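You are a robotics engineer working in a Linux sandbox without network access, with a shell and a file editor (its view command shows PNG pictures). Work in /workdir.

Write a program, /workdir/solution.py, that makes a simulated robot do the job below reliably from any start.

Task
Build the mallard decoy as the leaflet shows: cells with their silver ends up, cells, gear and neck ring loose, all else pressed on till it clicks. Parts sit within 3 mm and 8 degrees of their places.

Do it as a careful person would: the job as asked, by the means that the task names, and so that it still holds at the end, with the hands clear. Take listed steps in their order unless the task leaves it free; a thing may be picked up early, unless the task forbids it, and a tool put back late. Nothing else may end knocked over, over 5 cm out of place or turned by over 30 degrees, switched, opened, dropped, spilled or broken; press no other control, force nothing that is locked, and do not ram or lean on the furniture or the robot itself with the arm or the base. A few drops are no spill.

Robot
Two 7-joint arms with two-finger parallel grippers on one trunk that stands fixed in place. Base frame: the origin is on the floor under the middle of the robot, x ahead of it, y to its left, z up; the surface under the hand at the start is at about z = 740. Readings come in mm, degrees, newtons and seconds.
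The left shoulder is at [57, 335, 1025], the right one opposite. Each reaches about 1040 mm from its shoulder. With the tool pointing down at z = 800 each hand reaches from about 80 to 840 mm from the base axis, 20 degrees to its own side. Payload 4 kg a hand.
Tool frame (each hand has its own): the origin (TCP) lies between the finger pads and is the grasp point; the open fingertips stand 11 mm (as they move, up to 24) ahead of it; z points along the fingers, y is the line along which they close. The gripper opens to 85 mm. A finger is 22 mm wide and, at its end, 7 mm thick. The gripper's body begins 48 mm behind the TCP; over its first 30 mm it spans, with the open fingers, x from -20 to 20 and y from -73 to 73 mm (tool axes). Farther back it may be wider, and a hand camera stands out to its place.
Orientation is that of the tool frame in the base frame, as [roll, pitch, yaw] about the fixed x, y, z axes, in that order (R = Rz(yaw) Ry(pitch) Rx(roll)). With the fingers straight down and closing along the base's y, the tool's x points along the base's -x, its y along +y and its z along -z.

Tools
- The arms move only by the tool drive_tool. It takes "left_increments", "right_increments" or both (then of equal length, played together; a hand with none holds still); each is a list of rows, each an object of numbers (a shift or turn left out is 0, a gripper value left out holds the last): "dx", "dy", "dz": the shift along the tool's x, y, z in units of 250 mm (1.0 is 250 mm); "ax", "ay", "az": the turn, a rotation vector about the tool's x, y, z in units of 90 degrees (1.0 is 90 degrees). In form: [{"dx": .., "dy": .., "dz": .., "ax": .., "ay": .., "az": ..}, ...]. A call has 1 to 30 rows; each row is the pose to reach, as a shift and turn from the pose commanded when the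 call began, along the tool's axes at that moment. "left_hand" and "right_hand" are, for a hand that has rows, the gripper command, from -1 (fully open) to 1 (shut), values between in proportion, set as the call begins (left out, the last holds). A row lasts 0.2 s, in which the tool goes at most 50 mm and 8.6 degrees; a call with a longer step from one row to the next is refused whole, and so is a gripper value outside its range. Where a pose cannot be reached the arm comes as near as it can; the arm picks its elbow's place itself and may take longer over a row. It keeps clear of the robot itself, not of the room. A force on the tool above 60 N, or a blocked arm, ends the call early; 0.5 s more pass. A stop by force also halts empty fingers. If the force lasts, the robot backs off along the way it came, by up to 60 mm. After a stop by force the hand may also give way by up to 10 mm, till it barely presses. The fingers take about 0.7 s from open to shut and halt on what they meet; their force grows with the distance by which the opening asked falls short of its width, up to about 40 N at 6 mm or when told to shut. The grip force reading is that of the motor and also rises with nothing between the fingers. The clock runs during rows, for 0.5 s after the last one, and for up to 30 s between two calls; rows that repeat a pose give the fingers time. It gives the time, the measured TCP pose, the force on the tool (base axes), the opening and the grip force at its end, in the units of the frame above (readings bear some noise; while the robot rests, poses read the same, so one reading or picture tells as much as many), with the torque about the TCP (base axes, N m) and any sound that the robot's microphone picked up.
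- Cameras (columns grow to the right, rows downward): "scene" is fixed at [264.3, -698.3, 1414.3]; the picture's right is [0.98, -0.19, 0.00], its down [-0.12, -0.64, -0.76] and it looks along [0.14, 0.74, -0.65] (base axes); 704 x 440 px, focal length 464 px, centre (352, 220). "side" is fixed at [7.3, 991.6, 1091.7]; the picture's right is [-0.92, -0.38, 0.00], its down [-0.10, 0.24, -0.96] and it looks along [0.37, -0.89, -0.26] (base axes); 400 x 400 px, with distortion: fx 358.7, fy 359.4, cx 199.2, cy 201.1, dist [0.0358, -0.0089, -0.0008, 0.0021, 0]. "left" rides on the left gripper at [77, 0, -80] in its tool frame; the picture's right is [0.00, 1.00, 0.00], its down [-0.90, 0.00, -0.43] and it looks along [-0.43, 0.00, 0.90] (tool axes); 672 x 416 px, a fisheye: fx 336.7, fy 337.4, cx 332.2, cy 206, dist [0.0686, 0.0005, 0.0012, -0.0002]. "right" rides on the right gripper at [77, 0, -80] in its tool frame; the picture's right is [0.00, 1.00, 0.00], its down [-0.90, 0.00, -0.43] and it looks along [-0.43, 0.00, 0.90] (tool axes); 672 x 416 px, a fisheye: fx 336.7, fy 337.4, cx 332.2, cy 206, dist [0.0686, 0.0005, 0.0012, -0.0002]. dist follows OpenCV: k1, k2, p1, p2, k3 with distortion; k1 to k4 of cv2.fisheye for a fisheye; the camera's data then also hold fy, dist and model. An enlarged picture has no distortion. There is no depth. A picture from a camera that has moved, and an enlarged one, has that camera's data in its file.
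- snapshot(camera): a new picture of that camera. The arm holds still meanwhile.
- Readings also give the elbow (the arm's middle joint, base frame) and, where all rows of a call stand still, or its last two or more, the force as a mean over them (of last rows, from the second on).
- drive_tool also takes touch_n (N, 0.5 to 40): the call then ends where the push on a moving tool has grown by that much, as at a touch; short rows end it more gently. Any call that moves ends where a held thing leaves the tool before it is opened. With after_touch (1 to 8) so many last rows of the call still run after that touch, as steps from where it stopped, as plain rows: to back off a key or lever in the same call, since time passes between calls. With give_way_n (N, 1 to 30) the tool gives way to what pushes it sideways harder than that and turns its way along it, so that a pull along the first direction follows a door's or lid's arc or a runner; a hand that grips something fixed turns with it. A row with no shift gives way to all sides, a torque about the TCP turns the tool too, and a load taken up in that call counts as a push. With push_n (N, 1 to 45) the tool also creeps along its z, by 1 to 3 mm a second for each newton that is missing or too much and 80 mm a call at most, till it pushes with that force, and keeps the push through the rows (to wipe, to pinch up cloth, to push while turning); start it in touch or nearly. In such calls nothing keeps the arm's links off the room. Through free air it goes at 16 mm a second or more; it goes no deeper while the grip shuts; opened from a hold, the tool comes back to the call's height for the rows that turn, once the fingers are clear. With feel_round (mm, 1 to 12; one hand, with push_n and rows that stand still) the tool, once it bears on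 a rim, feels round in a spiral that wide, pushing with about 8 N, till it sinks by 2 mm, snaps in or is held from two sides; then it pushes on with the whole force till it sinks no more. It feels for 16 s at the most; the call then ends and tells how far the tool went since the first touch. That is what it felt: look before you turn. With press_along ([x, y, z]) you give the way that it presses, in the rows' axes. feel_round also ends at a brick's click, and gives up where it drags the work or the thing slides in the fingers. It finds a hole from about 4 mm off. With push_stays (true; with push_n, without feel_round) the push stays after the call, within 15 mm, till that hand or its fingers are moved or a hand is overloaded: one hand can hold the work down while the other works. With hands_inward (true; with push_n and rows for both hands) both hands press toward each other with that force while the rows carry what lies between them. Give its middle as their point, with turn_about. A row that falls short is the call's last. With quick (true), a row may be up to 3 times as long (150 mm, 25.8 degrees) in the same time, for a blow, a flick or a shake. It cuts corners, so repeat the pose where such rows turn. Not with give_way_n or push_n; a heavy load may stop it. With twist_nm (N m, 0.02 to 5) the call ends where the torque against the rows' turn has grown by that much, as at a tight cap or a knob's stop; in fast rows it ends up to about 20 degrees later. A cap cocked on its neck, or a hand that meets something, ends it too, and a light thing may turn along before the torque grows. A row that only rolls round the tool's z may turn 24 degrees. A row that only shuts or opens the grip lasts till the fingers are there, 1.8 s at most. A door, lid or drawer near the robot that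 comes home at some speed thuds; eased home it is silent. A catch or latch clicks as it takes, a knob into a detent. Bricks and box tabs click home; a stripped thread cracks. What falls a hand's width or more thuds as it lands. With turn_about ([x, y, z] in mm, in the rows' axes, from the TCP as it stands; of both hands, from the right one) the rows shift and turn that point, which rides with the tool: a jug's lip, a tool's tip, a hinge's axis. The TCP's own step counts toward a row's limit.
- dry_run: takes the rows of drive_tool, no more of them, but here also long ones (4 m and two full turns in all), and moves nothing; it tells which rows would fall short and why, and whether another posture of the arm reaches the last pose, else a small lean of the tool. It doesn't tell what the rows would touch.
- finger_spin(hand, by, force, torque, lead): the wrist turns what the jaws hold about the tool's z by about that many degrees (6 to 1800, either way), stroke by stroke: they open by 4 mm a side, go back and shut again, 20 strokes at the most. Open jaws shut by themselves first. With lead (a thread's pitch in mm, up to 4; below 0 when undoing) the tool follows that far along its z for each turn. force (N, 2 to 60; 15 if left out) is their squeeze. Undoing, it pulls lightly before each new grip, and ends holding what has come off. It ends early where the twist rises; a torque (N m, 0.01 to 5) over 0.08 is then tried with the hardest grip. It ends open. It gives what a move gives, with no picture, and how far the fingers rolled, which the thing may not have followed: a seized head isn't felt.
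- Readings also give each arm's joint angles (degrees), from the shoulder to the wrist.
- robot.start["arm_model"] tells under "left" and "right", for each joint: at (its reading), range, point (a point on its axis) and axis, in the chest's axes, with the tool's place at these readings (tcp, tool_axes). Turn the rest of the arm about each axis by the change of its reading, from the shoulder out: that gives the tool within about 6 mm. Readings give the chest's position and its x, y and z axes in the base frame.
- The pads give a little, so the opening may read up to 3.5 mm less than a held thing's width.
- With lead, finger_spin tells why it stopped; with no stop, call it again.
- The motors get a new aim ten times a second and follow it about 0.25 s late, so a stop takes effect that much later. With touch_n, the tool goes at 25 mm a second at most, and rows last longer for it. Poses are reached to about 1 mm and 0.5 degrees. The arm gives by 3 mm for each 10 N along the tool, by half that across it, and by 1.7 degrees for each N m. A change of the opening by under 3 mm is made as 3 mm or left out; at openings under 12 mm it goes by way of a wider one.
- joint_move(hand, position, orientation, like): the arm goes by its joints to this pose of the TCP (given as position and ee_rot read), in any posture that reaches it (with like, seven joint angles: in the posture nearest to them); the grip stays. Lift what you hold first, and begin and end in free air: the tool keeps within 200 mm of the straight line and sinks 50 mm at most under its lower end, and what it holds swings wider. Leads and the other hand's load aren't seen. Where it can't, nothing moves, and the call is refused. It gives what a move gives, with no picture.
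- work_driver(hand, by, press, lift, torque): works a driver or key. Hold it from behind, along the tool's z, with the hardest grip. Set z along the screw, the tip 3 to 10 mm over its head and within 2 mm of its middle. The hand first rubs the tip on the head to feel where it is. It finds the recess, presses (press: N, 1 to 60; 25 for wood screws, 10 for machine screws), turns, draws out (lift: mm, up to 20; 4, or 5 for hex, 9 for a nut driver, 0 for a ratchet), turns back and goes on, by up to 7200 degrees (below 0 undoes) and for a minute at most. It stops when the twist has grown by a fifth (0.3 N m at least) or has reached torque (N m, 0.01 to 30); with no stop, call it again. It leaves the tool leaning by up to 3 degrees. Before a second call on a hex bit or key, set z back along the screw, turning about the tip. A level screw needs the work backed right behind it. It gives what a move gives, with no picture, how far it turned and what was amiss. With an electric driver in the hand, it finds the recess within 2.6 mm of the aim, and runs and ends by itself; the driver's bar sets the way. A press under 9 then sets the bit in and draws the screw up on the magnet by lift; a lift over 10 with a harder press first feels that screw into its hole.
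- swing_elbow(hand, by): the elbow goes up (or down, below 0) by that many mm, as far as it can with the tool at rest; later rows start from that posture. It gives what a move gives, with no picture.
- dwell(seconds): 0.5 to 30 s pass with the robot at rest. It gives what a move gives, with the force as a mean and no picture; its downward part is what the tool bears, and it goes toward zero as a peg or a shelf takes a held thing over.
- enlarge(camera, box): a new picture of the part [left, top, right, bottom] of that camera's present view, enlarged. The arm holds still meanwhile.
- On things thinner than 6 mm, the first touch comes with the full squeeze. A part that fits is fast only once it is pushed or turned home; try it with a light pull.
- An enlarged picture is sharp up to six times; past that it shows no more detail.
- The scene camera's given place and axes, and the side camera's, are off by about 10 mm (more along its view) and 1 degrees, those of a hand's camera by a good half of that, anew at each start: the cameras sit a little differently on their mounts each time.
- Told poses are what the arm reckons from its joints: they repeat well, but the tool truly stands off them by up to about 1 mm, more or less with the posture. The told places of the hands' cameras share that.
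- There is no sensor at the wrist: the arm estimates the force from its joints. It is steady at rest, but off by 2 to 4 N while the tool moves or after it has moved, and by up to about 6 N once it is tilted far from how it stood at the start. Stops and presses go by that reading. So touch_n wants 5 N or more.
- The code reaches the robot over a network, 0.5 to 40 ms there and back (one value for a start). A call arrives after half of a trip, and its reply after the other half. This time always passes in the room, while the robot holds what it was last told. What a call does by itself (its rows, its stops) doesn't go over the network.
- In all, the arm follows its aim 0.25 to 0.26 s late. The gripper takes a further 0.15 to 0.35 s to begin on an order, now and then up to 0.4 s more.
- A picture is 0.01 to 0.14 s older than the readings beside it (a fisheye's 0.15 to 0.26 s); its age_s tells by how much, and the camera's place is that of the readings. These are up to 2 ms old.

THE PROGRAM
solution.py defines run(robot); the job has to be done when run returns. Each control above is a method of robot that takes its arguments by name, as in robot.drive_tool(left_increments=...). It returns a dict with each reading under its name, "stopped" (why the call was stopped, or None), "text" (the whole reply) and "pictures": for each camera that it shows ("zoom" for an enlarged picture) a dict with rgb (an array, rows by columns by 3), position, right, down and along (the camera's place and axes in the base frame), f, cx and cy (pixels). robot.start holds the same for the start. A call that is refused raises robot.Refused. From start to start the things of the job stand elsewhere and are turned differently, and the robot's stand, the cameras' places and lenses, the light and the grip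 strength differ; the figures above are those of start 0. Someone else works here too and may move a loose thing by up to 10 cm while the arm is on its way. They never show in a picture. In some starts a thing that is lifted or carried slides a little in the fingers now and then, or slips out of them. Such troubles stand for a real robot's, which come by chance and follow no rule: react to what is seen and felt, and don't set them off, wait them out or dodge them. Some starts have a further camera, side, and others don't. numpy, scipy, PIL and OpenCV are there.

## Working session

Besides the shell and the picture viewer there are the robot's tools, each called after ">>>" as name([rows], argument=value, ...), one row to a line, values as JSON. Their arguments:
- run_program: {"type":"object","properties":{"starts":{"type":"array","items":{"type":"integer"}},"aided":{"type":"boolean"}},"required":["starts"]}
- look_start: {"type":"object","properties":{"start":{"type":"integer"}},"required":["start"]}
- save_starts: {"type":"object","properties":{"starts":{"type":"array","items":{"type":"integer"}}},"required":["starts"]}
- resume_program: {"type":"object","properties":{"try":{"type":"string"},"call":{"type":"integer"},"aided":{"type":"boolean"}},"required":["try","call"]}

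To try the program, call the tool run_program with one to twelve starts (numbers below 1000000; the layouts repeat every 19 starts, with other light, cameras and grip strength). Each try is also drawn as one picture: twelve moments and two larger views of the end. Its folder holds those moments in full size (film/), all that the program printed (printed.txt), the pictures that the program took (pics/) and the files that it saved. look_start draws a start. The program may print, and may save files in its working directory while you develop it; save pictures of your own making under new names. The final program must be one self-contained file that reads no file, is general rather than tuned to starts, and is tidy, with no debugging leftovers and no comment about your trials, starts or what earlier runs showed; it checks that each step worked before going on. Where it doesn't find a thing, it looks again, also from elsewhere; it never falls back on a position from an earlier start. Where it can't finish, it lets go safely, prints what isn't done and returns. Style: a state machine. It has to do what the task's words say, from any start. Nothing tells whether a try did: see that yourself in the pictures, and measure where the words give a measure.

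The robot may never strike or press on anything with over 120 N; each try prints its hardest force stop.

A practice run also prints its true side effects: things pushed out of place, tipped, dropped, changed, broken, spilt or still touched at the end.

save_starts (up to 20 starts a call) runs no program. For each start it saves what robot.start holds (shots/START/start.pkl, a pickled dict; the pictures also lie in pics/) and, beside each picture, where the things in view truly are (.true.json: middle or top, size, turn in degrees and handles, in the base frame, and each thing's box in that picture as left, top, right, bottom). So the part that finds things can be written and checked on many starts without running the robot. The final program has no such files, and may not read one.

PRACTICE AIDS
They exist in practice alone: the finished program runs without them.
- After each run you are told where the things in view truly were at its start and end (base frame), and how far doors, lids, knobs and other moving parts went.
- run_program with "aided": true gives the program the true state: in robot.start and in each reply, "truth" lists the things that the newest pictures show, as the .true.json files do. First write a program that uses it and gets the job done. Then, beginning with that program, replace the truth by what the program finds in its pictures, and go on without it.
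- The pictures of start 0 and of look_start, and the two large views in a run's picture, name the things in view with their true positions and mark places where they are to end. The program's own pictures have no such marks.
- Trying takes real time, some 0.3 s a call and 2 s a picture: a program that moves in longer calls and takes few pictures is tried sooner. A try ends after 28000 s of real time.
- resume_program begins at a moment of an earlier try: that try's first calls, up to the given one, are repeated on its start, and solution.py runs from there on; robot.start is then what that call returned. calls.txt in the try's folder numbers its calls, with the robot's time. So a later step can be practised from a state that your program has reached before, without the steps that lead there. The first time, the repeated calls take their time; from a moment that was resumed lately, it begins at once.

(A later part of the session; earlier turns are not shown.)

>>> run_program(starts=[57,58,59,60,61,62,63,64,65,66,67,68])

```text
start 57: the program ran to its end; ended at 1044 s after 664 calls; force stops 0; side effects: none; picture: runs/023_start57/film.png
truly, at the start (base frame, mm): decoy hull middle [456.0, 99.0, 802.0], turned -98.0 degrees; orange cell middle [290.0, 281.0, 765.0], turned 25.0 degrees; orange cell middle [426.0, 353.0, 765.0], turned -170.0 degrees; orange cell middle [238.0, 241.0, 765.0], turned 133.0 degrees; orange cell middle [289.0, 226.0, 765.0], turned 78.0 degrees; red drive gear middle [588.0, 341.0, 744.0], turned -112.0 degrees; white neck ring middle [377.0, -227.0, 744.0], turned -9.0 degrees; yellow cell lid middle [382.0, 555.0, 746.0], turned 18.0 degrees; wing motor middle [452.0, 305.0, 753.0], turned 31.0 degrees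; blue receiver middle [378.0, 314.0, 748.0], turned -114.0 degrees; decoy back middle [548.0, 487.0, 776.0], turned 121.0 degrees; green drake head middle [373.0, -125.0, 757.0], turned -33.0 degrees; decoy tail middle [287.0, -325.0, 755.0], turned -164.0 degrees; left decoy wing middle [280.0, 42.0, 750.0], turned 17.0 degrees; right decoy wing middle [501.0, -246.0, 750.0], turned -87.0 degrees; drilled block middle [285.0, 390.0, 751.0], turned -90.0 degrees
truly, at the end (base frame, mm): decoy hull middle [456.0, 99.0, 802.0], turned -98.0 degrees; orange cell middle [446.0, 148.0, 826.0], turned 48.0 degrees; orange cell middle [475.0, 118.0, 826.0], turned -156.0 degrees; orange cell middle [442.0, 122.0, 826.0], turned 171.0 degrees; orange cell middle [478.0, 144.0, 826.0], turned -44.0 degrees; red drive gear middle [454.0, 84.0, 844.0], turned 74.0 degrees; white neck ring middle [441.0, -9.0, 845.0], turned -33.0 degrees; yellow cell lid middle [460.0, 133.0, 849.0], turned 83.0 degrees; wing motor middle [454.0, 84.0, 826.0], turned -68.0 degrees; blue receiver middle [449.0, 51.0, 821.0], turned -98.0 degrees; decoy back middle [457.0, 108.0, 862.0], turned -98.0 degrees; green drake head middle [439.0, -27.0, 882.0], turned -98.0 degrees; decoy tail middle [475.0, 241.0, 840.0], turned -98.0 degrees; left decoy wing middle [595.0, 89.0, 832.0], turned -98.0 degrees; right decoy wing middle [318.0, 126.0, 832.0], turned -98.0 degrees; drilled block middle [285.0, 390.0, 751.0], turned -90.0 degrees
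done 14 attempts [4, 4, 1, 1, 1, 2, 3, 1, 1, 1, 1, 2, 1, 1] clock 1044 real 1687 cpu 130

start 58: the program ran to its end; ended at 755 s after 493 calls; force stops 0; side effects: none; picture: runs/023_start58/film.png
truly, at the start (base frame, mm): decoy hull middle [349.0, -63.0, 802.0], turned -43.0 degrees; orange cell middle [455.0, 210.0, 765.0], turned -69.0 degrees; orange cell middle [503.0, 198.0, 765.0], turned 118.0 degrees; orange cell middle [421.0, 196.0, 765.0], turned -28.0 degrees; orange cell middle [353.0, 300.0, 765.0], turned 120.0 degrees; red drive gear middle [605.0, -33.0, 744.0], turned 123.0 degrees; white neck ring middle [429.0, -493.0, 744.0], turned 46.0 degrees; yellow cell lid middle [274.0, 446.0, 746.0], turned 76.0 degrees; wing motor middle [384.0, 375.0, 753.0], turned -123.0 degrees; blue receiver middle [356.0, 159.0, 748.0], turned -161.0 degrees; decoy back middle [500.0, 342.0, 776.0], turned 76.0 degrees; green drake head middle [601.0, -157.0, 757.0], turned 82.0 degrees; decoy tail middle [338.0, -550.0, 755.0], turned 11.0 degrees; left decoy wing middle [415.0, -329.0, 750.0], turned 173.0 degrees; right decoy wing middle [580.0, -390.0, 750.0], turned 22.0 degrees; leaflet middle [782.0, -26.0, 873.0], turned -92.0 degrees
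truly, at the end (base frame, mm): decoy hull middle [350.0, -63.0, 802.0], turned -43.0 degrees; orange cell middle [326.0, -20.0, 826.0], turned 61.0 degrees; orange cell middle [323.0, -60.0, 826.0], turned 100.0 degrees; orange cell middle [304.0, -43.0, 826.0], turned -25.0 degrees; orange cell middle [345.0, -37.0, 826.0], turned -56.0 degrees; red drive gear middle [360.0, -73.0, 844.0], turned -109.0 degrees; white neck ring middle [430.0, -137.0, 845.0], turned 32.0 degrees; yellow cell lid middle [324.0, -40.0, 849.0], turned 137.0 degrees; wing motor middle [360.0, -73.0, 826.0], turned 65.0 degrees; blue receiver middle [385.0, -96.0, 821.0], turned 137.0 degrees; decoy back middle [343.0, -57.0, 862.0], turned 137.0 degrees; green drake head middle [444.0, -150.0, 882.0], turned -42.0 degrees; decoy tail middle [244.0, 34.0, 840.0], turned -43.0 degrees; left decoy wing middle [438.0, 45.0, 832.0], turned -43.0 degrees; right decoy wing middle [249.0, -161.0, 832.0], turned -42.0 degrees; drilled block middle [285.0, 240.0, 751.0], turned -90.0 degrees
done 14 attempts [1, 1, 1, 1, 1, 2, 1, 1, 1, 1, 1, 2, 1, 1] clock 755 real 1312 cpu 76

start 59: the program ran to its end; ended at 860 s after 576 calls; force stops 1, the hardest at 60 N; side effects: none; picture: runs/023_start59/film.png
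truly, at the start (base frame, mm): decoy hull middle [619.0, -184.0, 802.0], turned 179.0 degrees; orange cell middle [612.0, 32.0, 765.0], turned 51.0 degrees; orange cell middle [525.0, 194.0, 765.0], turned 136.0 degrees; orange cell middle [633.0, -60.0, 765.0], turned 106.0 degrees; orange cell middle [546.0, 107.0, 765.0], turned -71.0 degrees; red drive gear middle [448.0, 404.0, 744.0], turned -113.0 degrees; white neck ring middle [534.0, -37.0, 744.0], turned 96.0 degrees; yellow cell lid middle [579.0, 432.0, 746.0], turned -50.0 degrees; wing motor middle [500.0, 278.0, 753.0], turned -104.0 degrees; blue receiver middle [479.0, 50.0, 748.0], turned 47.0 degrees; decoy back middle [665.0, 206.0, 776.0], turned 68.0 degrees; green drake head middle [456.0, -394.0, 757.0], turned 122.0 degrees; decoy tail middle [625.0, -559.0, 755.0], turned -33.0 degrees; left decoy wing middle [601.0, -372.0, 750.0], turned 178.0 degrees; right decoy wing middle [849.0, -298.0, 750.0], turned 40.0 degrees; drilled block middle [435.0, 190.0, 751.0], turned -90.0 degrees
truly, at the end (base frame, mm): decoy hull middle [507.0, -29.0, 802.0], turned 178.0 degrees; orange cell middle [528.0, -45.0, 826.0], turned -109.0 degrees; orange cell middle [554.0, -46.0, 826.0], turned 122.0 degrees; orange cell middle [555.0, -14.0, 826.0], turned -117.0 degrees; orange cell middle [529.0, -14.0, 826.0], turned 71.0 degrees; red drive gear middle [493.0, -28.0, 844.0], turned 132.0 degrees; white neck ring middle [399.0, -25.0, 845.0], turned -6.0 degrees; yellow cell lid middle [542.0, -30.0, 849.0], turned -2.0 degrees; wing motor middle [493.0, -28.0, 826.0], turned 133.0 degrees; blue receiver middle [460.0, -27.0, 821.0], turned 178.0 degrees; decoy back middle [517.0, -29.0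, 862.0], turned -2.0 degrees; green drake head middle [380.0, -24.0, 882.0], turned 178.0 degrees; decoy tail middle [651.0, -34.0, 840.0], turned 178.0 degrees; left decoy wing middle [511.0, -169.0, 832.0], turned 178.0 degrees; right decoy wing middle [521.0, 111.0, 832.0], turned 178.0 degrees
done 14 attempts [1, 1, 1, 1, 1, 2, 1, 1, 1, 1, 2, 2, 2, 2] clock 860 real 1590 cpu 109

start 60: the program ran to its end; ended at 816 s after 537 calls; force stops 0; side effects: none; picture: runs/023_start60/film.png
truly, at the start (base frame, mm): decoy hull middle [480.0, -31.0, 802.0], turned -90.0 degrees; orange cell middle [323.0, 69.0, 765.0], turned 105.0 degrees; orange cell middle [603.0, 104.0, 765.0], turned -73.0 degrees; orange cell middle [297.0, -28.0, 765.0], turned 176.0 degrees; orange cell middle [455.0, 258.0, 765.0], turned 82.0 degrees; red drive gear middle [341.0, -8.0, 744.0], turned -174.0 degrees; white neck ring middle [300.0, -141.0, 744.0], turned 17.0 degrees; yellow cell lid middle [430.0, 157.0, 746.0], turned 25.0 degrees; wing motor middle [549.0, 405.0, 753.0], turned 49.0 degrees; blue receiver middle [534.0, 138.0, 748.0], turned 111.0 degrees; decoy back middle [571.0, 275.0, 776.0], turned -95.0 degrees; green drake head middle [481.0, -424.0, 757.0], turned -161.0 degrees; decoy tail middle [344.0, -514.0, 755.0], turned -72.0 degrees; left decoy wing middle [440.0, -260.0, 750.0], turned -126.0 degrees; right decoy wing middle [604.0, -298.0, 750.0], turned 15.0 degrees; drilled block middle [335.0, 240.0, 751.0], turned -90.0 degrees
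truly, at the end (base frame, mm): decoy hull middle [480.0, -31.0, 802.0], turned -90.0 degrees; orange cell middle [464.0, -10.0, 826.0], turned -147.0 degrees; orange cell middle [464.0, 16.0, 826.0], turned -96.0 degrees; orange cell middle [496.0, -10.0, 826.0], turned -115.0 degrees; orange cell middle [496.0, 16.0, 826.0], turned 97.0 degrees; red drive gear middle [480.0, -46.0, 843.0], turned -36.0 degrees; white neck ring middle [481.0, -140.0, 845.0], turned -51.0 degrees; yellow cell lid middle [480.0, 3.0, 849.0], turned -90.0 degrees; wing motor middle [480.0, -47.0, 826.0], turned -132.0 degrees; blue receiver middle [480.0, -79.0, 821.0], turned 90.0 degrees; decoy back middle [480.0, -22.0, 862.0], turned -90.0 degrees; green drake head middle [480.0, -160.0, 882.0], turned -90.0 degrees; decoy tail middle [480.0, 112.0, 840.0], turned -90.0 degrees; left decoy wing middle [620.0, -23.0, 832.0], turned -90.0 degrees; right decoy wing middle [340.0, -23.0, 832.0], turned -90.0 degrees; drilled block middle [335.0, 240.0, 751.0], turned -90.0 degrees
done 14 attempts [1, 1, 1, 1, 1, 3, 2, 1, 1, 1, 1, 2, 1, 1] clock 816 real 1484 cpu 121

start 61: the program ran to its end; ended at 785 s after 541 calls; force stops 0; side effects: none; picture: runs/023_start61/film.png
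truly, at the start (base frame, mm): decoy hull middle [563.0, 171.0, 802.0], turned -3.0 degrees; orange cell middle [318.0, 380.0, 765.0], turned 45.0 degrees; orange cell middle [645.0, 289.0, 765.0], turned 3.0 degrees; orange cell middle [481.0, 519.0, 765.0], turned 60.0 degrees; orange cell middle [464.0, 449.0, 765.0], turned -111.0 degrees; red drive gear middle [447.0, 368.0, 744.0], turned -98.0 degrees; white neck ring middle [348.0, -17.0, 744.0], turned 94.0 degrees; yellow cell lid middle [365.0, 537.0, 746.0], turned -42.0 degrees; wing motor middle [440.0, 582.0, 753.0], turned 111.0 degrees; blue receiver middle [623.0, 516.0, 748.0], turned -119.0 degrees; decoy back middle [627.0, 396.0, 776.0], turned 173.0 degrees; green drake head middle [418.0, -326.0, 757.0], turned 126.0 degrees; decoy tail middle [413.0, -179.0, 755.0], turned 1.0 degrees; left decoy wing middle [472.0, -52.0, 750.0], turned -164.0 degrees; right decoy wing middle [651.0, -237.0, 750.0], turned -14.0 degrees; drilled block middle [385.0, 390.0, 751.0], turned -90.0 degrees
truly, at the end (base frame, mm): decoy hull middle [563.0, 171.0, 802.0], turned -3.0 degrees; orange cell middle [543.0, 188.0, 826.0], turned 56.0 degrees; orange cell middle [517.0, 189.0, 826.0], turned -106.0 degrees; orange cell middle [515.0, 158.0, 826.0], turned 61.0 degrees; orange cell middle [542.0, 156.0, 826.0], turned 59.0 degrees; red drive gear middle [578.0, 171.0, 844.0], turned -55.0 degrees; white neck ring middle [672.0, 167.0, 845.0], turned -139.0 degrees; yellow cell lid middle [529.0, 173.0, 849.0], turned -3.0 degrees; wing motor middle [578.0, 170.0, 826.0], turned -153.0 degrees; blue receiver middle [611.0, 169.0, 821.0], turned 178.0 degrees; decoy back middle [554.0, 172.0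, 862.0], turned 177.0 degrees; green drake head middle [691.0, 165.0, 882.0], turned -3.0 degrees; decoy tail middle [420.0, 178.0, 840.0], turned -3.0 degrees; left decoy wing middle [561.0, 311.0, 832.0], turned -3.0 degrees; right decoy wing middle [548.0, 32.0, 832.0], turned -3.0 degrees; drilled block middle [385.0, 390.0, 751.0], turned -90.0 degrees
done 14 attempts [1, 1, 1, 1, 1, 2, 2, 1, 1, 1, 1, 2, 1, 1] clock 785 real 1383 cpu 90

start 62: the program ran to its end; ended at 825 s after 552 calls; force stops 0; side effects: none; picture: runs/023_start62/film.png
truly, at the start (base frame, mm): decoy hull middle [590.0, 77.0, 802.0], turned 136.0 degrees; orange cell middle [438.0, 293.0, 765.0], turned -115.0 degrees; orange cell middle [480.0, 322.0, 765.0], turned -94.0 degrees; orange cell middle [338.0, 433.0, 765.0], turned 81.0 degrees; orange cell middle [422.0, 408.0, 765.0], turned 139.0 degrees; red drive gear middle [394.0, 127.0, 744.0], turned -107.0 degrees; white neck ring middle [465.0, -243.0, 744.0], turned 165.0 degrees; yellow cell lid middle [586.0, 509.0, 746.0], turned 4.0 degrees; wing motor middle [327.0, 346.0, 753.0], turned 81.0 degrees; blue receiver middle [748.0, 311.0, 748.0], turned -108.0 degrees; decoy back middle [605.0, 340.0, 776.0], turned -90.0 degrees; green drake head middle [620.0, -149.0, 757.0], turned 25.0 degrees; decoy tail middle [505.0, -413.0, 755.0], turned -14.0 degrees; left decoy wing middle [667.0, -302.0, 750.0], turned -89.0 degrees; right decoy wing middle [443.0, -158.0, 750.0], turned -82.0 degrees; drilled block middle [385.0, 290.0, 751.0], turned -90.0 degrees
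truly, at the end (base frame, mm): decoy hull middle [591.0, 77.0, 802.0], turned 136.0 degrees; orange cell middle [636.0, 55.0, 826.0], turned -53.0 degrees; orange cell middle [595.0, 51.0, 826.0], turned -172.0 degrees; orange cell middle [614.0, 33.0, 826.0], turned -130.0 degrees; orange cell middle [617.0, 73.0, 826.0], turned -72.0 degrees; red drive gear middle [580.0, 87.0, 844.0], turned 150.0 degrees; white neck ring middle [513.0, 153.0, 845.0], turned -63.0 degrees; yellow cell lid middle [615.0, 53.0, 849.0], turned -44.0 degrees; wing motor middle [580.0, 87.0, 826.0], turned 108.0 degrees; blue receiver middle [556.0, 110.0, 821.0], turned 135.0 degrees; decoy back middle [597.0, 71.0, 862.0], turned 136.0 degrees; green drake head middle [499.0, 166.0, 882.0], turned 136.0 degrees; decoy tail middle [693.0, -24.0, 840.0], turned 134.0 degrees; left decoy wing middle [499.0, -29.0, 832.0], turned 136.0 degrees; right decoy wing middle [694.0, 171.0, 832.0], turned 136.0 degrees; drilled block middle [385.0, 290.0, 751.0], turned -90.0 degrees
done 14 attempts [1, 1, 1, 1, 1, 2, 2, 1, 1, 1, 1, 2, 1, 1] clock 825 real 1460 cpu 88

start 63: the program ran to its end; ended at 934 s after 631 calls; force stops 0; side effects: none; picture: runs/023_start63/film.png
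truly, at the start (base frame, mm): decoy hull middle [722.0, -16.0, 802.0], turned -86.0 degrees; orange cell middle [665.0, 167.0, 765.0], turned 120.0 degrees; orange cell middle [558.0, 213.0, 765.0], turned 167.0 degrees; orange cell middle [606.0, 252.0, 765.0], turned 149.0 degrees; orange cell middle [465.0, 58.0, 765.0], turned 87.0 degrees; red drive gear middle [427.0, 252.0, 744.0], turned -3.0 degrees; white neck ring middle [537.0, -79.0, 744.0], turned -16.0 degrees; yellow cell lid middle [573.0, 339.0, 746.0], turned 49.0 degrees; wing motor middle [517.0, 87.0, 753.0], turned -3.0 degrees; blue receiver middle [417.0, 353.0, 748.0], turned 77.0 degrees; decoy back middle [740.0, 295.0, 776.0], turned -49.0 degrees; green drake head middle [683.0, -514.0, 757.0], turned -105.0 degrees; decoy tail middle [521.0, -323.0, 755.0], turned 89.0 degrees; left decoy wing middle [613.0, -284.0, 750.0], turned 172.0 degrees; right decoy wing middle [898.0, -331.0, 750.0], turned 94.0 degrees; drilled block middle [485.0, 240.0, 751.0], turned -90.0 degrees
truly, at the end (base frame, mm): decoy hull middle [486.0, -16.0, 802.0], turned -86.0 degrees; orange cell middle [501.0, 6.0, 826.0], turned 116.0 degrees; orange cell middle [469.0, 4.0, 826.0], turned 131.0 degrees; orange cell middle [499.0, 32.0, 826.0], turned -78.0 degrees; orange cell middle [467.0, 30.0, 826.0], turned 134.0 degrees; red drive gear middle [488.0, -31.0, 844.0], turned 90.0 degrees; white neck ring middle [495.0, -124.0, 845.0], turned -25.0 degrees; yellow cell lid middle [484.0, 18.0, 849.0], turned -86.0 degrees; wing motor middle [487.0, -31.0, 826.0], turned -96.0 degrees; blue receiver middle [490.0, -64.0, 821.0], turned -86.0 degrees; decoy back middle [486.0, -7.0, 862.0],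 turned -86.0 degrees; green drake head middle [496.0, -144.0, 882.0], turned -85.0 degrees; decoy tail middle [476.0, 127.0, 840.0], turned -87.0 degrees; left decoy wing middle [625.0, 3.0, 832.0], turned -86.0 degrees; right decoy wing middle [346.0, -18.0, 832.0], turned -86.0 degrees; drilled block middle [485.0, 240.0, 751.0], turned -90.0 degrees
done 14 attempts [1, 1, 1, 1, 1, 2, 1, 1, 1, 1, 2, 2, 1, 3] clock 934 real 1639 cpu 91

start 64: the program ran to its end; ended at 857 s after 579 calls; force stops 0; side effects: none; picture: runs/023_start64/film.png
truly, at the start (base frame, mm): decoy hull middle [526.0, 39.0, 802.0], turned 89.0 degrees; orange cell middle [387.0, 523.0, 765.0], turned -179.0 degrees; orange cell middle [301.0, 510.0, 765.0], turned 163.0 degrees; orange cell middle [301.0, 56.0, 765.0], turned -142.0 degrees; orange cell middle [521.0, 209.0, 765.0], turned -178.0 degrees; red drive gear middle [343.0, 116.0, 744.0], turned 41.0 degrees; white neck ring middle [460.0, -284.0, 744.0], turned -72.0 degrees; yellow cell lid middle [418.0, 321.0, 746.0], turned 132.0 degrees; wing motor middle [561.0, 506.0, 753.0], turned 159.0 degrees; blue receiver middle [370.0, 446.0, 748.0], turned -45.0 degrees; decoy back middle [546.0, 333.0, 776.0], turned -87.0 degrees; green drake head middle [347.0, -77.0, 757.0], turned 83.0 degrees; decoy tail middle [378.0, -212.0, 755.0], turned 141.0 degrees; left decoy wing middle [391.0, -434.0, 750.0], turned -179.0 degrees; right decoy wing middle [571.0, -181.0, 750.0], turned 84.0 degrees; drilled block middle [335.0, 290.0, 751.0], turned -90.0 degrees
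truly, at the end (base frame, mm): decoy hull middle [456.0, 7.0, 802.0], turned 90.0 degrees; orange cell middle [441.0, -40.0, 826.0], turned -68.0 degrees; orange cell middle [473.0, -14.0, 826.0], turned -40.0 degrees; orange cell middle [440.0, -14.0, 826.0], turned 15.0 degrees; orange cell middle [473.0, -40.0, 826.0], turned -140.0 degrees; red drive gear middle [456.0, 22.0, 844.0], turned 136.0 degrees; white neck ring middle [456.0, 117.0, 845.0], turned -56.0 degrees; yellow cell lid middle [456.0, -27.0, 849.0], turned -90.0 degrees; wing motor middle [456.0, 22.0, 826.0], turned 152.0 degrees; blue receiver middle [456.0, 55.0, 821.0], turned -90.0 degrees; decoy back middle [456.0, -2.0, 862.0], turned 90.0 degrees; green drake head middle [456.0, 135.0, 882.0], turned 90.0 degrees; decoy tail middle [457.0, -136.0, 840.0], turned 90.0 degrees; left decoy wing middle [317.0, -1.0, 832.0], turned 90.0 degrees; right decoy wing middle [596.0, -1.0, 832.0], turned 90.0 degrees; drilled block middle [335.0, 290.0, 751.0], turned -90.0 degrees
done 14 attempts [1, 1, 1, 1, 1, 2, 1, 1, 1, 1, 1, 2, 3, 1] clock 856 real 1511 cpu 96

start 65: the program ran to its end; ended at 776 s after 504 calls; force stops 0; side effects: none; picture: runs/023_start65/film.png
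truly, at the start (base frame, mm): decoy hull middle [484.0, -56.0, 802.0], turned 179.0 degrees; orange cell middle [382.0, 290.0, 765.0], turned -106.0 degrees; orange cell middle [233.0, 291.0, 765.0], turned -79.0 degrees; orange cell middle [213.0, 110.0, 765.0], turned -57.0 degrees; orange cell middle [482.0, 256.0, 765.0], turned -35.0 degrees; red drive gear middle [299.0, 50.0, 744.0], turned 124.0 degrees; white neck ring middle [263.0, -70.0, 744.0], turned -54.0 degrees; yellow cell lid middle [264.0, 402.0, 746.0], turned -58.0 degrees; wing motor middle [546.0, 239.0, 753.0], turned 65.0 degrees; blue receiver middle [564.0, 327.0, 748.0], turned -35.0 degrees; decoy back middle [478.0, 112.0, 776.0], turned 179.0 degrees; green drake head middle [271.0, -302.0, 757.0], turned -71.0 degrees; decoy tail middle [479.0, -383.0, 755.0], turned 75.0 degrees; left decoy wing middle [413.0, -245.0, 750.0], turned 127.0 degrees; right decoy wing middle [661.0, -377.0, 750.0], turned -12.0 degrees; drilled block middle [285.0, 190.0, 751.0], turned -90.0 degrees
truly, at the end (base frame, mm): decoy hull middle [484.0, -56.0, 802.0], turned 179.0 degrees; orange cell middle [505.0, -41.0, 826.0], turned -68.0 degrees; orange cell middle [504.0, -73.0, 826.0], turned -30.0 degrees; orange cell middle [530.0, -73.0, 826.0], turned -148.0 degrees; orange cell middle [531.0, -42.0, 826.0], turned 167.0 degrees; red drive gear middle [469.0, -56.0, 844.0], turned 19.0 degrees; white neck ring middle [375.0, -54.0, 845.0], turned 62.0 degrees; yellow cell lid middle [518.0, -57.0, 849.0], turned 179.0 degrees; wing motor middle [469.0, -56.0, 826.0], turned 180.0 degrees; blue receiver middle [436.0, -56.0, 821.0], turned 179.0 degrees; decoy back middle [493.0, -57.0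, 862.0], turned -1.0 degrees; green drake head middle [356.0, -54.0, 882.0], turned 179.0 degrees; decoy tail middle [627.0, -59.0, 840.0], turned 179.0 degrees; left decoy wing middle [490.0, -196.0, 832.0], turned 179.0 degrees; right decoy wing middle [495.0, 83.0, 832.0], turned 179.0 degrees
done 14 attempts [1, 1, 1, 1, 1, 1, 1, 1, 1, 1, 1, 3, 1, 1] clock 776 real 1368 cpu 83

start 66: the program ran to its end; ended at 768 s after 510 calls; force stops 0; side effects: none; picture: runs/023_start66/film.png
truly, at the start (base frame, mm): decoy hull middle [543.0, -123.0, 802.0], turned -152.0 degrees; orange cell middle [477.0, 323.0, 765.0], turned -165.0 degrees; orange cell middle [493.0, 275.0, 765.0], turned -117.0 degrees; orange cell middle [411.0, 213.0, 765.0], turned -94.0 degrees; orange cell middle [337.0, -122.0, 765.0], turned 120.0 degrees; red drive gear middle [399.0, 355.0, 744.0], turned 65.0 degrees; white neck ring middle [337.0, -288.0, 744.0], turned 18.0 degrees; yellow cell lid middle [411.0, 125.0, 746.0], turned 117.0 degrees; wing motor middle [300.0, -43.0, 753.0], turned -30.0 degrees; blue receiver middle [424.0, 282.0, 748.0], turned -62.0 degrees; decoy back middle [603.0, 141.0, 776.0], turned 161.0 degrees; green drake head middle [316.0, -199.0, 757.0], turned 1.0 degrees; decoy tail middle [667.0, -315.0, 755.0], turned -155.0 degrees; left decoy wing middle [527.0, -354.0, 750.0], turned -60.0 degrees; right decoy wing middle [339.0, -442.0, 750.0], turned -55.0 degrees; drilled block middle [335.0, 190.0, 751.0], turned -90.0 degrees
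truly, at the end (base frame, mm): decoy hull middle [544.0, -123.0, 802.0], turned -152.0 degrees; orange cell middle [578.0, -87.0, 826.0], turned -174.0 degrees; orange cell middle [570.0, -127.0, 826.0], turned -50.0 degrees; orange cell middle [593.0, -115.0, 826.0], turned -86.0 degrees; orange cell middle [555.0, -99.0, 826.0], turned -148.0 degrees; red drive gear middle [530.0, -129.0, 844.0], turned 48.0 degrees; white neck ring middle [448.0, -174.0, 845.0], turned 154.0 degrees; yellow cell lid middle [574.0, -107.0, 849.0], turned 28.0 degrees; wing motor middle [531.0, -130.0, 826.0], turned -51.0 degrees; blue receiver middle [501.0, -145.0, 821.0], turned -151.0 degrees; decoy back middle [552.0, -118.0, 862.0], turned -152.0 degrees; green drake head middle [431.0, -183.0, 883.0], turned -152.0 degrees; decoy tail middle [670.0, -55.0, 840.0], turned -152.0 degrees; left decoy wing middle [618.0, -242.0, 832.0], turned -151.0 degrees; right decoy wing middle [484.0, 4.0, 832.0], turned -151.0 degrees
done 14 attempts [1, 1, 1, 1, 1, 2, 1, 1, 1, 1, 1, 2, 1, 1] clock 768 real 1383 cpu 79

start 67: the program ran to its end; ended at 813 s after 552 calls; force stops 0; side effects: none; picture: runs/023_start67/film.png
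truly, at the start (base frame, mm): decoy hull middle [490.0, -133.0, 802.0], turned 177.0 degrees; orange cell middle [392.0, 198.0, 765.0], turned -62.0 degrees; orange cell middle [356.0, 243.0, 765.0], turned 127.0 degrees; orange cell middle [534.0, 56.0, 765.0], turned -119.0 degrees; orange cell middle [297.0, 381.0, 765.0], turned 21.0 degrees; red drive gear middle [516.0, 144.0, 744.0], turned -51.0 degrees; white neck ring middle [362.0, -527.0, 744.0], turned 141.0 degrees; yellow cell lid middle [361.0, 425.0, 746.0], turned 110.0 degrees; wing motor middle [363.0, 49.0, 753.0], turned -117.0 degrees; blue receiver middle [352.0, 149.0, 748.0], turned -125.0 degrees; decoy back middle [592.0, 303.0, 776.0], turned -177.0 degrees; green drake head middle [229.0, -438.0, 757.0], turned 35.0 degrees; decoy tail middle [314.0, -293.0, 755.0], turned -81.0 degrees; left decoy wing middle [436.0, -374.0, 750.0], turned -170.0 degrees; right decoy wing middle [551.0, -369.0, 750.0], turned -4.0 degrees; drilled block middle [285.0, 240.0, 751.0], turned -90.0 degrees
truly, at the end (base frame, mm): decoy hull middle [490.0, -133.0, 802.0], turned 177.0 degrees; orange cell middle [511.0, -150.0, 826.0], turned 30.0 degrees; orange cell middle [537.0, -152.0, 826.0], turned -153.0 degrees; orange cell middle [539.0, -120.0, 826.0], turned -125.0 degrees; orange cell middle [512.0, -118.0, 826.0], turned 64.0 degrees; red drive gear middle [475.0, -132.0, 844.0], turned 41.0 degrees; white neck ring middle [382.0, -127.0, 845.0], turned -109.0 degrees; yellow cell lid middle [524.0, -135.0, 849.0], turned -3.0 degrees; wing motor middle [475.0, -132.0, 826.0], turned -150.0 degrees; blue receiver middle [442.0, -130.0, 821.0], turned 177.0 degrees; decoy back middle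 [499.0, -134.0, 862.0], turned -3.0 degrees; green drake head middle [363.0, -126.0, 882.0], turned 176.0 degrees; decoy tail middle [633.0, -141.0, 840.0], turned 177.0 degrees; left decoy wing middle [491.0, -273.0, 832.0], turned 177.0 degrees; right decoy wing middle [507.0, 6.0, 832.0], turned 177.0 degrees; drilled block middle [285.0, 240.0, 751.0], turned -90.0 degrees
done 14 attempts [1, 1, 1, 1, 1, 2, 1, 1, 1, 1, 1, 3, 1, 1] clock 813 real 1529 cpu 90

start 68: the program ran to its end; ended at 800 s after 540 calls; force stops 0; side effects: none; picture: runs/023_start68/film.png
truly, at the start (base frame, mm): decoy hull middle [564.0, 40.0, 802.0], turned -89.0 degrees; orange cell middle [386.0, 80.0, 765.0], turned 83.0 degrees; orange cell middle [428.0, 562.0, 765.0], turned 25.0 degrees; orange cell middle [438.0, 333.0, 765.0], turned 4.0 degrees; orange cell middle [368.0, 502.0, 765.0], turned 175.0 degrees; red drive gear middle [563.0, 274.0, 744.0], turned 148.0 degrees; white neck ring middle [630.0, -185.0, 744.0], turned -147.0 degrees; yellow cell lid middle [570.0, 596.0, 746.0], turned 93.0 degrees; wing motor middle [419.0, 252.0, 753.0], turned 45.0 degrees; blue receiver middle [423.0, 187.0, 748.0], turned -112.0 degrees; decoy back middle [634.0, 414.0, 776.0], turned 19.0 degrees; green drake head middle [384.0, -215.0, 757.0], turned 171.0 degrees; decoy tail middle [378.0, -375.0, 755.0], turned -130.0 degrees; left decoy wing middle [369.0, -53.0, 750.0], turned 51.0 degrees; right decoy wing middle [716.0, 84.0, 750.0], turned -9.0 degrees; drilled block middle [385.0, 390.0, 751.0], turned -90.0 degrees
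truly, at the end (base frame, mm): decoy hull middle [564.0, 40.0, 802.0], turned -89.0 degrees; orange cell middle [579.0, 88.0, 826.0], turned 38.0 degrees; orange cell middle [580.0, 61.0, 826.0], turned -153.0 degrees; orange cell middle [547.0, 61.0, 826.0], turned -69.0 degrees; orange cell middle [547.0, 87.0, 826.0], turned 146.0 degrees; red drive gear middle [564.0, 26.0, 844.0], turned -132.0 degrees; white neck ring middle [565.0, -69.0, 845.0], turned 172.0 degrees; yellow cell lid middle [563.0, 75.0, 849.0], turned 91.0 degrees; wing motor middle [564.0, 26.0, 826.0], turned 166.0 degrees; blue receiver middle [565.0, -7.0, 821.0], turned 91.0 degrees; decoy back middle [564.0, 50.0, 862.0], turned -89.0 degrees; green drake head middle [566.0, -88.0, 882.0], turned -90.0 degrees; decoy tail middle [562.0, 184.0, 840.0], turned -89.0 degrees; left decoy wing middle [704.0, 51.0, 832.0], turned -89.0 degrees; right decoy wing middle [424.0, 47.0, 832.0], turned -89.0 degrees; drilled block middle [385.0, 390.0, 751.0], turned -90.0 degrees
done 14 attempts [1, 1, 1, 1, 1, 3, 3, 1, 1, 1, 1, 2, 1, 1] clock 800 real 1479 cpu 108
```

```bash
cd /workdir; dev/sm.sh 023_start{57..68} | grep -E "^==|!|RECOVER|TOW|slid|no-|<|J|h[0-9.]+ I|moved|DRAG" | cut -c1-420
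```

```text
== 023_start57
cell@41: A(r14/0) G C !53in row 10 (right hand): the held thing left the tool; the commanded p RECOVER@55 | <level z8 up-0.0> A(r14/29) REFUSED joint_move it found no way there; nothing moved G J J C D h25.6 !87in row 3 (right hand): the held thing left the tool; the commanded po h10.7 !89in row 2 (right hand): the held thing left the tool; the commanded po | C RECOVER@89 | <level z8 up-0.0> A(l14/60) G C I^5 h5.0 R 
receiver@340: A(l26/60) G C I^5 h32.1 slid(3,1) h24.5 I^5 h31.5 slid(6,15) | C D h24.9 slid(5,7) h0.6 | A(r26/0) G C I h0.7 p0.7 R K P snap@41N K |
tail@564: A(l34/0) G C I h9.2 I h1.1 snap@30N p-0.0 R K |
== 023_start58
@0: SURVEY@0 CALIBRATE@14 CALIBRATE@26 CALIBRATE@39 INVENTORY@39 moved(hull,10) |
head@338: A(r36/26) G C D^8 h9.8 | A(l43/0) <level z31 up1.0> G C I h9.8 snap@17N p0.2 R K |
== 023_start59
@0: SURVEY@0 CALIBRATE@14 CALIBRATE@23 CALIBRATE@35 INVENTORY@35 moved(hull,12) |
cell@36: A(r14/0) G C I h1.8 p1.8 R K | A(r14/0) G C I h1.5 p2.0 R K | A(r14/0) G C I^1 h1.6 R K | A(r14/15) G C slid(0,4) I^1 h1.1 R K |
receiver@173: A(l26/60) G C slid(2,2) I^4 h4.5 R K P snap@34N K |
motor@214: A(l26/30) G C D h25.4 slid(3,2) h-1.1 | A(r26/0) G C I h21.6 !262in row 2 (right hand): the force on the tool passed its limit at 60 N p0.8 R K P snap@20N K |
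neck ring@338: A(r37/0) G C slid(2,2) I h-0.4 p-0.4 R K |
head@363: A(r36/26) G C D^8 h9.0 | A(r43/0) <level z31 up1.0> moved(head,9) G C I h10.0 p4.1 R K P snap@25N K |
tail@423: A(r34/0) G C D h-0.4 | A(r34/15) G C I h9.7 I h9.0 snap@28N p-0.4 R K |
hull@483: A(r24/15) G DRAG@492 |
== 023_start60
@0: SURVEY@0 CALIBRATE@15 CALIBRATE@27 CALIBRATE@40 INVENTORY@40 moved(hull,12) |
cell lid@139: A(l49/0) G C slid(4,1) I h0.3 snap@19N p-1.1 R K |
receiver@168: A(l26/30) G C D h4.5 | A(l26/60) G C I^5 h23.1 I^5 h5.3 R K P snap@36N K |
motor@234: A(l26/30) <none> G C D h24.9 slid(5,1) h-1.7 | A(r26/0) G !264in row 4 (right hand): the held thing left the tool; the commanded po C RECOVER@264 | <level z23 up1.0> A(r26/0) G C I h0.1 snap@28N p-1.0 R K |
gear@304: A(l33/0) G C I h0.5 p0.6 R K | <level z36 up1.0>
head@392: A(r36/26) G C D^8 h9.8 | A(l43/0) <level z31 up1.0> moved(head,10) G C I h10.5 snap@24N p0.4 R K |
== 023_start61
@0: SURVEY@0 CALIBRATE@14 CALIBRATE@26 CALIBRATE@39 INVENTORY@39 moved(hull,12) |
tail@370: A(l34/0) G C I h9.7 I h1.1 snap@25N p-0.2 R K |
head@406: A(r36/26) G C D^8 h9.9 | A(l43/0) <level z31 up1.0> moved(head,11) G C I h9.8 p3.5 R K P snap@26N K |
left wing@473: A(l24/15) G C I h10.8 I h1.6 snap@30N p0.2 R K |
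== 023_start62
@0: SURVEY@0 CALIBRATE@15 CALIBRATE@26 CALIBRATE@36 INVENTORY@36 moved(hull,10) |
receiver@163: A(l26/0) G C D h24.9 slid(5,1) h-0.5 | A(r26/60) G C I^5 h4.5 R K P snap@29N K |
gear@276: A(l33/0) G C slid(3,1) I h9.9 p-0.6 R K |
head@360: A(r36/26) G C D^8 h9.6 | A(l43/0) <level z31 up1.0> G C I h10.3 p4.1 R K P snap@23N K |
left wing@505: A(r24/15) G C I h11.1 I h11.1 I h2.0 snap@27N p0.7 R K | FINISH@550
== 023_start63
@0: SURVEY@0 CALIBRATE@16 CALIBRATE@27 CALIBRATE@39 INVENTORY@39 moved(hull,12) |
cell@39: A(l14/15) G C I h1.1 p1.1 R K | A(l14/15) G C I h1.3 p1.3 R K | A(r14/15) moved(receiver,38) G C I^8 h7.6 R K | A(l14/15) G C I^13 h24.1 I^13 h11.8 R K |
receiver@234: A(r26/60) G C I^5 h23.0 I^5 h5.6 R K P snap@22N K |
gear@277: A(r33/15) G C I h11.5 I h11.9 I h0.7 p0.8 R K |
tail@373: A(r34/0) G C D h-0.8 | A(l34/15) G C I h8.5 p0.5 R K P !441in row 2 (left hand): the arm was blocked; the commanded pose is now K P snap@43N K |
head@465: A(r36/26) G C D^8 h8.9 | A(r43/30) <level z31 up1.0> moved(head,8) G C I h9.8 p4.1 R K P snap@21N K |
hull@533: A(l24/15) G DRAG@542 |
== 023_start64
@0: SURVEY@0 CALIBRATE@15 CALIBRATE@27 CALIBRATE@40 INVENTORY@40 moved(hull,13) |
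receiver@194: A(l26/60) G C I^4 h23.2 I^4 h4.4 R K P snap@33N K |
tail@448: A(l34/0) G C I h9.2 I h9.1 snap@21N p-0.3 R K |
hull@486: A(l24/15) G DRAG@495 | A(l24/15) G DRAG@510 |
== 023_start65
@0: SURVEY@0 CALIBRATE@14 CALIBRATE@23 CALIBRATE@33 INVENTORY@33 moved(hull,11) |
receiver@206: A(l26/60) G C I^5 h31.5 slid(5,1) h4.8 R K P snap@22N K |
left wing@437: A(r24/15) G C I h10.3 I h1.5 snap@30N p-0.4 R K |
== 023_start66
@0: SURVEY@0 CALIBRATE@16 CALIBRATE@28 CALIBRATE@41 INVENTORY@41 moved(hull,9) |
motor@174: A(r26/45) G C D h0.3 | A(l26/0) G C slid(3,1) I h0.4 snap@22N p-1.2 R K |
tail@345: A(r34/0) G C I h9.7 I h9.1 snap@25N p-0.3 R K |
right wing@464: A(r24/0) G C slid(1,5) I h1.3 p1.4 R K P snap@35N K | FINISH@508
== 023_start67
motor@183: A(l26/45) G C D h0.4 | A(l26/0) G C slid(3,1) I h0.4 p-0.3 R K P snap@28N K |
gear@281: A(l33/0) G C I h11.2 I h0.7 p0.7 R K |
head@403: A(r36/26) G C D^8 h10.3 | A(l43/0) moved(head,9) G | A(l43/0) G C I h10.2 p4.1 R K P snap@29N K |
== 023_start68
cell lid@139: A(l55/0) G C slid(4,0) I h0.5 snap@20N p-0.6 R K |
receiver@167: A(l26/30) G C D h-1.2 | A(r26/0) G !197in row 4 (right hand): the held thing left the tool; the commanded po C RECOVER@197 | !198in row 1 (right hand): the held thing left the tool; the commanded po <level z21 up1.0> A(r26/0) G C I h0.8 snap@28N p-0.6 R K |
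motor@237: A(l26/45) G <level z11 up-0.0> moved(motor,47) | A(l26/45) G C D h-0.1 | A(l26/0) G C I h0.7 snap@23N p-0.7 R K |
head@373: A(r36/26) G C D^8 h32.7 slid(2,2) h8.3 | A(r43/0) <level z31 up1.0> moved(head,10) G C I h9.9 p4.2 R K P snap@28N K |
tail@439: A(r34/15) G C I h9.0 I h9.2 snap@22N p-0.3 R K |
```

```bash
cd /workdir && grep -n -B12 -A10 "passed its limit" runs/023_start59/log.txt | cut -c1-200; echo; grep -B12 -A14 "arm was blocked" runs/023_start63/log.txt | cut -c1-220
```

```text
392-   251 d r n2  [ 604.8 -183.4  876.8] F [-0.2 -0.5  0.5] w 25.7  
393-   252 d r n15 T [ 604.4 -183.6  870.7] F [0.  0.7 0.8] w 25.7 stopped in row 6 (right hand): the force on the tool changed by as much as was asked; the  
394-     felt: height 21.6 off [-0.03  0.03]
395-   253 d r n2  [ 604.5 -183.5  866.4] F [ 0.2  0.3 -0.7] w 25.7  
396-   254 d r n2  [ 604.2 -183.6  862.6] F [ 0.3 -0.7  0.7] w 25.7  
397-   255 d r n2  [ 604.3 -183.8  859.2] F [-2.2 -0.6  2.1] w 25.7  
398-   256 d r n2  [ 603.9 -184.   855. ] F [-1.   1.7  2.2] w 25.7  
399-   257 d r n2  [ 603.8 -184.   849.9] F [ 0.  -0.6  2.2] w 25.7  
400-   258 d r n2  [ 603.8 -183.9  849.5] F [-0.9  0.3  7.3] w 25.7  
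401-   259 d r n2  [ 603.7 -183.9  849.5] F [-3.4 -0.2 13.6] w 25.7  
402-   260 d r n2  [ 603.7 -183.8  849.4] F [-6.  -0.8 20.2] w 25.7  
403-   261 d r n2  [ 603.6 -183.9  849.1] F [-4.2 -2.1 24.9] w 25.7  
404:   262 d r n2  [ 603.8 -184.1  849.9] F [0.2 0.6 1. ] w 25.7 stopped in row 2 (right hand): the force on the tool passed its limit at 60 N (the reading ['stops so far: 1, the hardest at 60 N']
405-   263 d r n1  [ 604.4 -183.6  849.9] F [-1.5 -0.3  1.8] w 25.7  ['stops so far: 1, the hardest at 60 N']
406-     pressed None height 0.8
407-RELEASE motor call 263 clock 427 real 813 cpu 77 
408-   264 d r n1  [ 604.5 -183.7  849.8] F [-0.1  0.6  1.2] w 35.5  ['stops so far: 1, the hardest at 60 N']
409-   265 d r n5  [ 606.2 -183.8  887.8] F [ 0.1 -0.3  0.2] w 35.5  ['stops so far: 1, the hardest at 60 N']
410-CHECK motor call 265 clock 429 real 816 cpu 77 
411-   266 d r n2  [ 627.  -184.2  954.4] F [ 1.3  0.5 -0.2] w 35.5  ['stops so far: 1, the hardest at 60 N']
412-   268 look r108 [ 603.68 -182.84  825.92]
413-     follow hull True [ 0.04 -0.04  0.12 -0.    0.01  0.01] 0.84/0.66/1425
414-     follow neck ring True [ 0.14 -0.47  0.42  0.    0.01  0.3 ] 0.64/0.92/257

   429 d l n10  [708.3 102.4 919. ] F [-0.3  0.   0.4] w 0.0  
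   430 d l n8 T [708.7 102.2 881.2] F [1.2 0.2 0.7] w 0.0  
   431 d l n6 T [709.  101.9 871.7] F [ 0.9 -1.3  2. ] w 0.0 stopped in row 6 (left hand): the force on the tool changed by as much as was asked; the c 
   432 d l n2  [709.  101.9 871.6] F [-1.4 -1.1  6.4] w 0.0  
   433 d l n2  [708.6 101.8 871.4] F [-0.2 -0.9 10.8] w 0.0  
   434 d l n2  [708.3 101.7 871.2] F [-1.9 -0.1 15.5] w 0.0  
   435 d l n2  [707.8 101.7 870.8] F [-3.6  0.1 19.5] w 0.0  
   436 d l n2  [707.8 101.7 870.8] F [-4.8  0.1 23.5] w 0.0  
   437 d l n2  [707.5 101.9 870.8] F [-2.5 -0.6 27. ] w 0.0  
   438 d l n2  [707.5 101.9 870.7] F [-3.9  0.  31.8] w 0.0  
   439 d l n2  [707.4 101.9 870.7] F [-3.4  0.8 35.9] w 0.0  
   440 d l n2  [707.3 102.  870.7] F [-4.3  1.3 40.2] w 0.0  
   441 d l n2  [708.1 101.7 871.9] F [-0.5 -0.5  4. ] w 0.0 stopped in row 2 (left hand): the arm was blocked; the commanded pose is now the measured  ['stops so far: 1']
   442 d l n1  [707.4 103.1 871.5] F [-0.7 -1.2  4.1] w 0.0  ['stops so far: 1']
     pressed None 
   443 d l n2  [707.9 103.8 885.8] F [ 0.9 -1.1 -1.6] w 0.0  ['stops so far: 1']
CHECK tail call 443 clock 661 real 1217 cpu 74 
   444 d l n2  [709.2 127.7 969.6] F [ 1.  -0.6  0.5] w 0.0  ['stops so far: 1']
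     MISS [-0.15  1.01 -2.88]
   446 look r122 [711.84 127.35 840.12]
     follow_rider tail True [ 0.49  0.2   1.03 -0.05 -0.35 -0.65] 0.91/1.00/246 0.91/1.00/246 0.91/1.00/246 0.91/1.00/248
PRESS tail call 446 clock 664 real 1221 cpu 74 
   447 d l n2  [708.9 103.1 911.3] F [ 0.4 -0.5 -0.7] w 0.0  ['stops so far: 1']
   448 d l n7 T [708.7 103.  880.8] F [-0.5  0.4  0.9] w 0.0  ['stops so far: 1']
   449 d l n6 T [709.5 102.2 871.8] F [0.3 0.6 1.2] w 0.0 stopped in row 6 (left hand): the force on the tool changed by as much as was asked; the c ['stops so far: 1']
   450 d l n2  [709.4 102.3 871.6] F [0.5 0.2 4.8] w 0.0  ['stops so far: 1']
   451 d l n2  [709.4 102.2 871.5] F [-1.3  1.1  9.6] w 0.0  ['stops so far: 1']
```

```bash
cd /workdir && grep -B8 -A26 "REFUSED" runs/023_start57/log.txt | cut -c1-200; dev/sm.sh 023_start57 | grep "^cell@"
```

```text
     follow gear True [ 0.07  0.2  -0.05  0.01  0.   -0.04] 0.81/0.85/121
     follow left wing True [-0.61  0.69  0.76 -0.01  0.   -1.04] 0.69/1.00/714
     follow drilled block True [-0.79 -0.26  0.23 -0.01  0.   -0.13] 0.65/0.94/554
     DETECT cell True level [351.35 151.71 747.69] up [ 0.98 -0.18 -0.02] in hull [ -37.44 -110.11    7.97] strays 0.62/92 0.63/94 cpu 7
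   66 d l n14  [ 380.2  500.6 1089.8] F [-1.5 -0.8 -0.2] w 85.2  
APPROACH cell call 66 clock 152 real 367 cpu 54 right w14 lean 29
   67 d r n20  [224.6 170.2 889.6] F [-0.5 -3.2  0.3] w 22.8  
   68 d r n3  [224.9 170.1 889.8] F [-0.4 -3.1  0.1] w 22.8  
   REFUSED joint_move it found no way there; nothing moved
   70 look r106 [345.5  165.7  769.05]
     follow cell True [ 0.18 -0.4   0.02  1.41 -4.45  0.03] 0.77/1.00/168
     follow receiver True [ 0.97  0.11 -0.3  -0.   -0.   -0.35] 0.94/0.60/99
GRASP cell call 70 clock 159 real 376 cpu 55 
   71 d r n4  [361.7 170.7 849.8] F [-1.  -2.7  0. ] w 22.8  
   72 d r n3  [361.6 170.7 849.3] F [-1.2 -3.1  0.2] w 22.8  
   73 j r n0  [361.  170.6 909.9] F [-1.2 -3.3 -0.8] w 22.8  
   74 j r n0  [337.9 176.2 880.8] F [ 0.  -2.5  0.1] w 22.8  
   75 d r n3  [338.2 175.7 845.5] F [ 0.  -2.6  0.4] w 22.8  
   76 d r n11 T [337.3 176.6 791.8] F [-0.7 -2.6  0.9] w 22.8  
   78 look r51 [344.05 164.79 769.3 ]
     follow cell True [ 0.19  0.11  0.89  0.    0.   -0.18] 0.79/1.00/161
   79 d r n6 T [344.4 165.2 771.6] F [-1.3 -2.3 -0.3] w 22.8  
   80 d r n1  [344.5 165.2 771.6] F [-0.6 -3.   2.4] w 14.4  
   81 d r n4  [344.3 165.1 795.7] F [ 0.  -2.8 -0.4] w 14.4  
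CARRY cell call 81 clock 178 real 399 cpu 55 
SET_DOWN cell call 81 clock 178 real 399 cpu 56 lift 0.0
   82 d r n24  [ 492.9 -315.2  852.9] F [0.3 0.4 2.2] w 14.4  
   83 d r n3  [ 489.9 -375.4  849.3] F [1.1 1.6 1.9] w 14.4  
   84 d r n11 T [ 490.  -375.3  795.2] F [ 0.  -0.1  1.5] w 14.4  
     felt: height 25.6 off [0.   0.26]
   86 look r56 [ 490.03 -359.74  772.61]
     follow_load cell True [ 0.16  0.    0.14  0.    0.02 -0.01] 0.78/0.59/96 0.78/0.59/96 0.76/0.60/97 0.78/0.60/97
   87 d r n3  [ 490.1 -375.3  781.2] F [-0.5 -0.3  1.5] w 0.0 stopped in row 3 (right hand): the held thing left the tool; the commanded pose is now the 
   88 d r n5 T [ 490.9 -375.5  780.3] F [-0.5 -0.1  3. ] w 0.0 stopped in row 3 (right hand): the force on the tool changed by as much as was asked; the  
     felt: height 10.7 off [0.9  0.26]
cell@41: A(r14/0) G C !53in row 10 (right hand): the held thing left the tool; the commanded p RECOVER@55 | <level z8 up-0.0> A(r14/29) REFUSED joint_move it found no way there; nothing moved G J J C D h25.6 !87in row 3 (right hand): the held thing left the tool; the commanded po h10.7 !89in row 2 (right hand): the held thing left the tool; the commanded po | C RECOVER@89 | <level z8 up-0.0> A(l14/60) G C I^5 h5.0 R K | A(r14/0) G C !135in row 9 (right hand): the held thing left the tool; the commanded po RECOVER@137 | <level z7 up-0.0> A(r14/0) G <none> | <level z8 up0.0> A(r14/45) G C D h0.5 | A(l14/0) G C I h1.7 p2.7 R K | A(l14/15) G C I h0.8 p0.8 R K | A(r14/0) G C I^1 h1.3 R K |
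```

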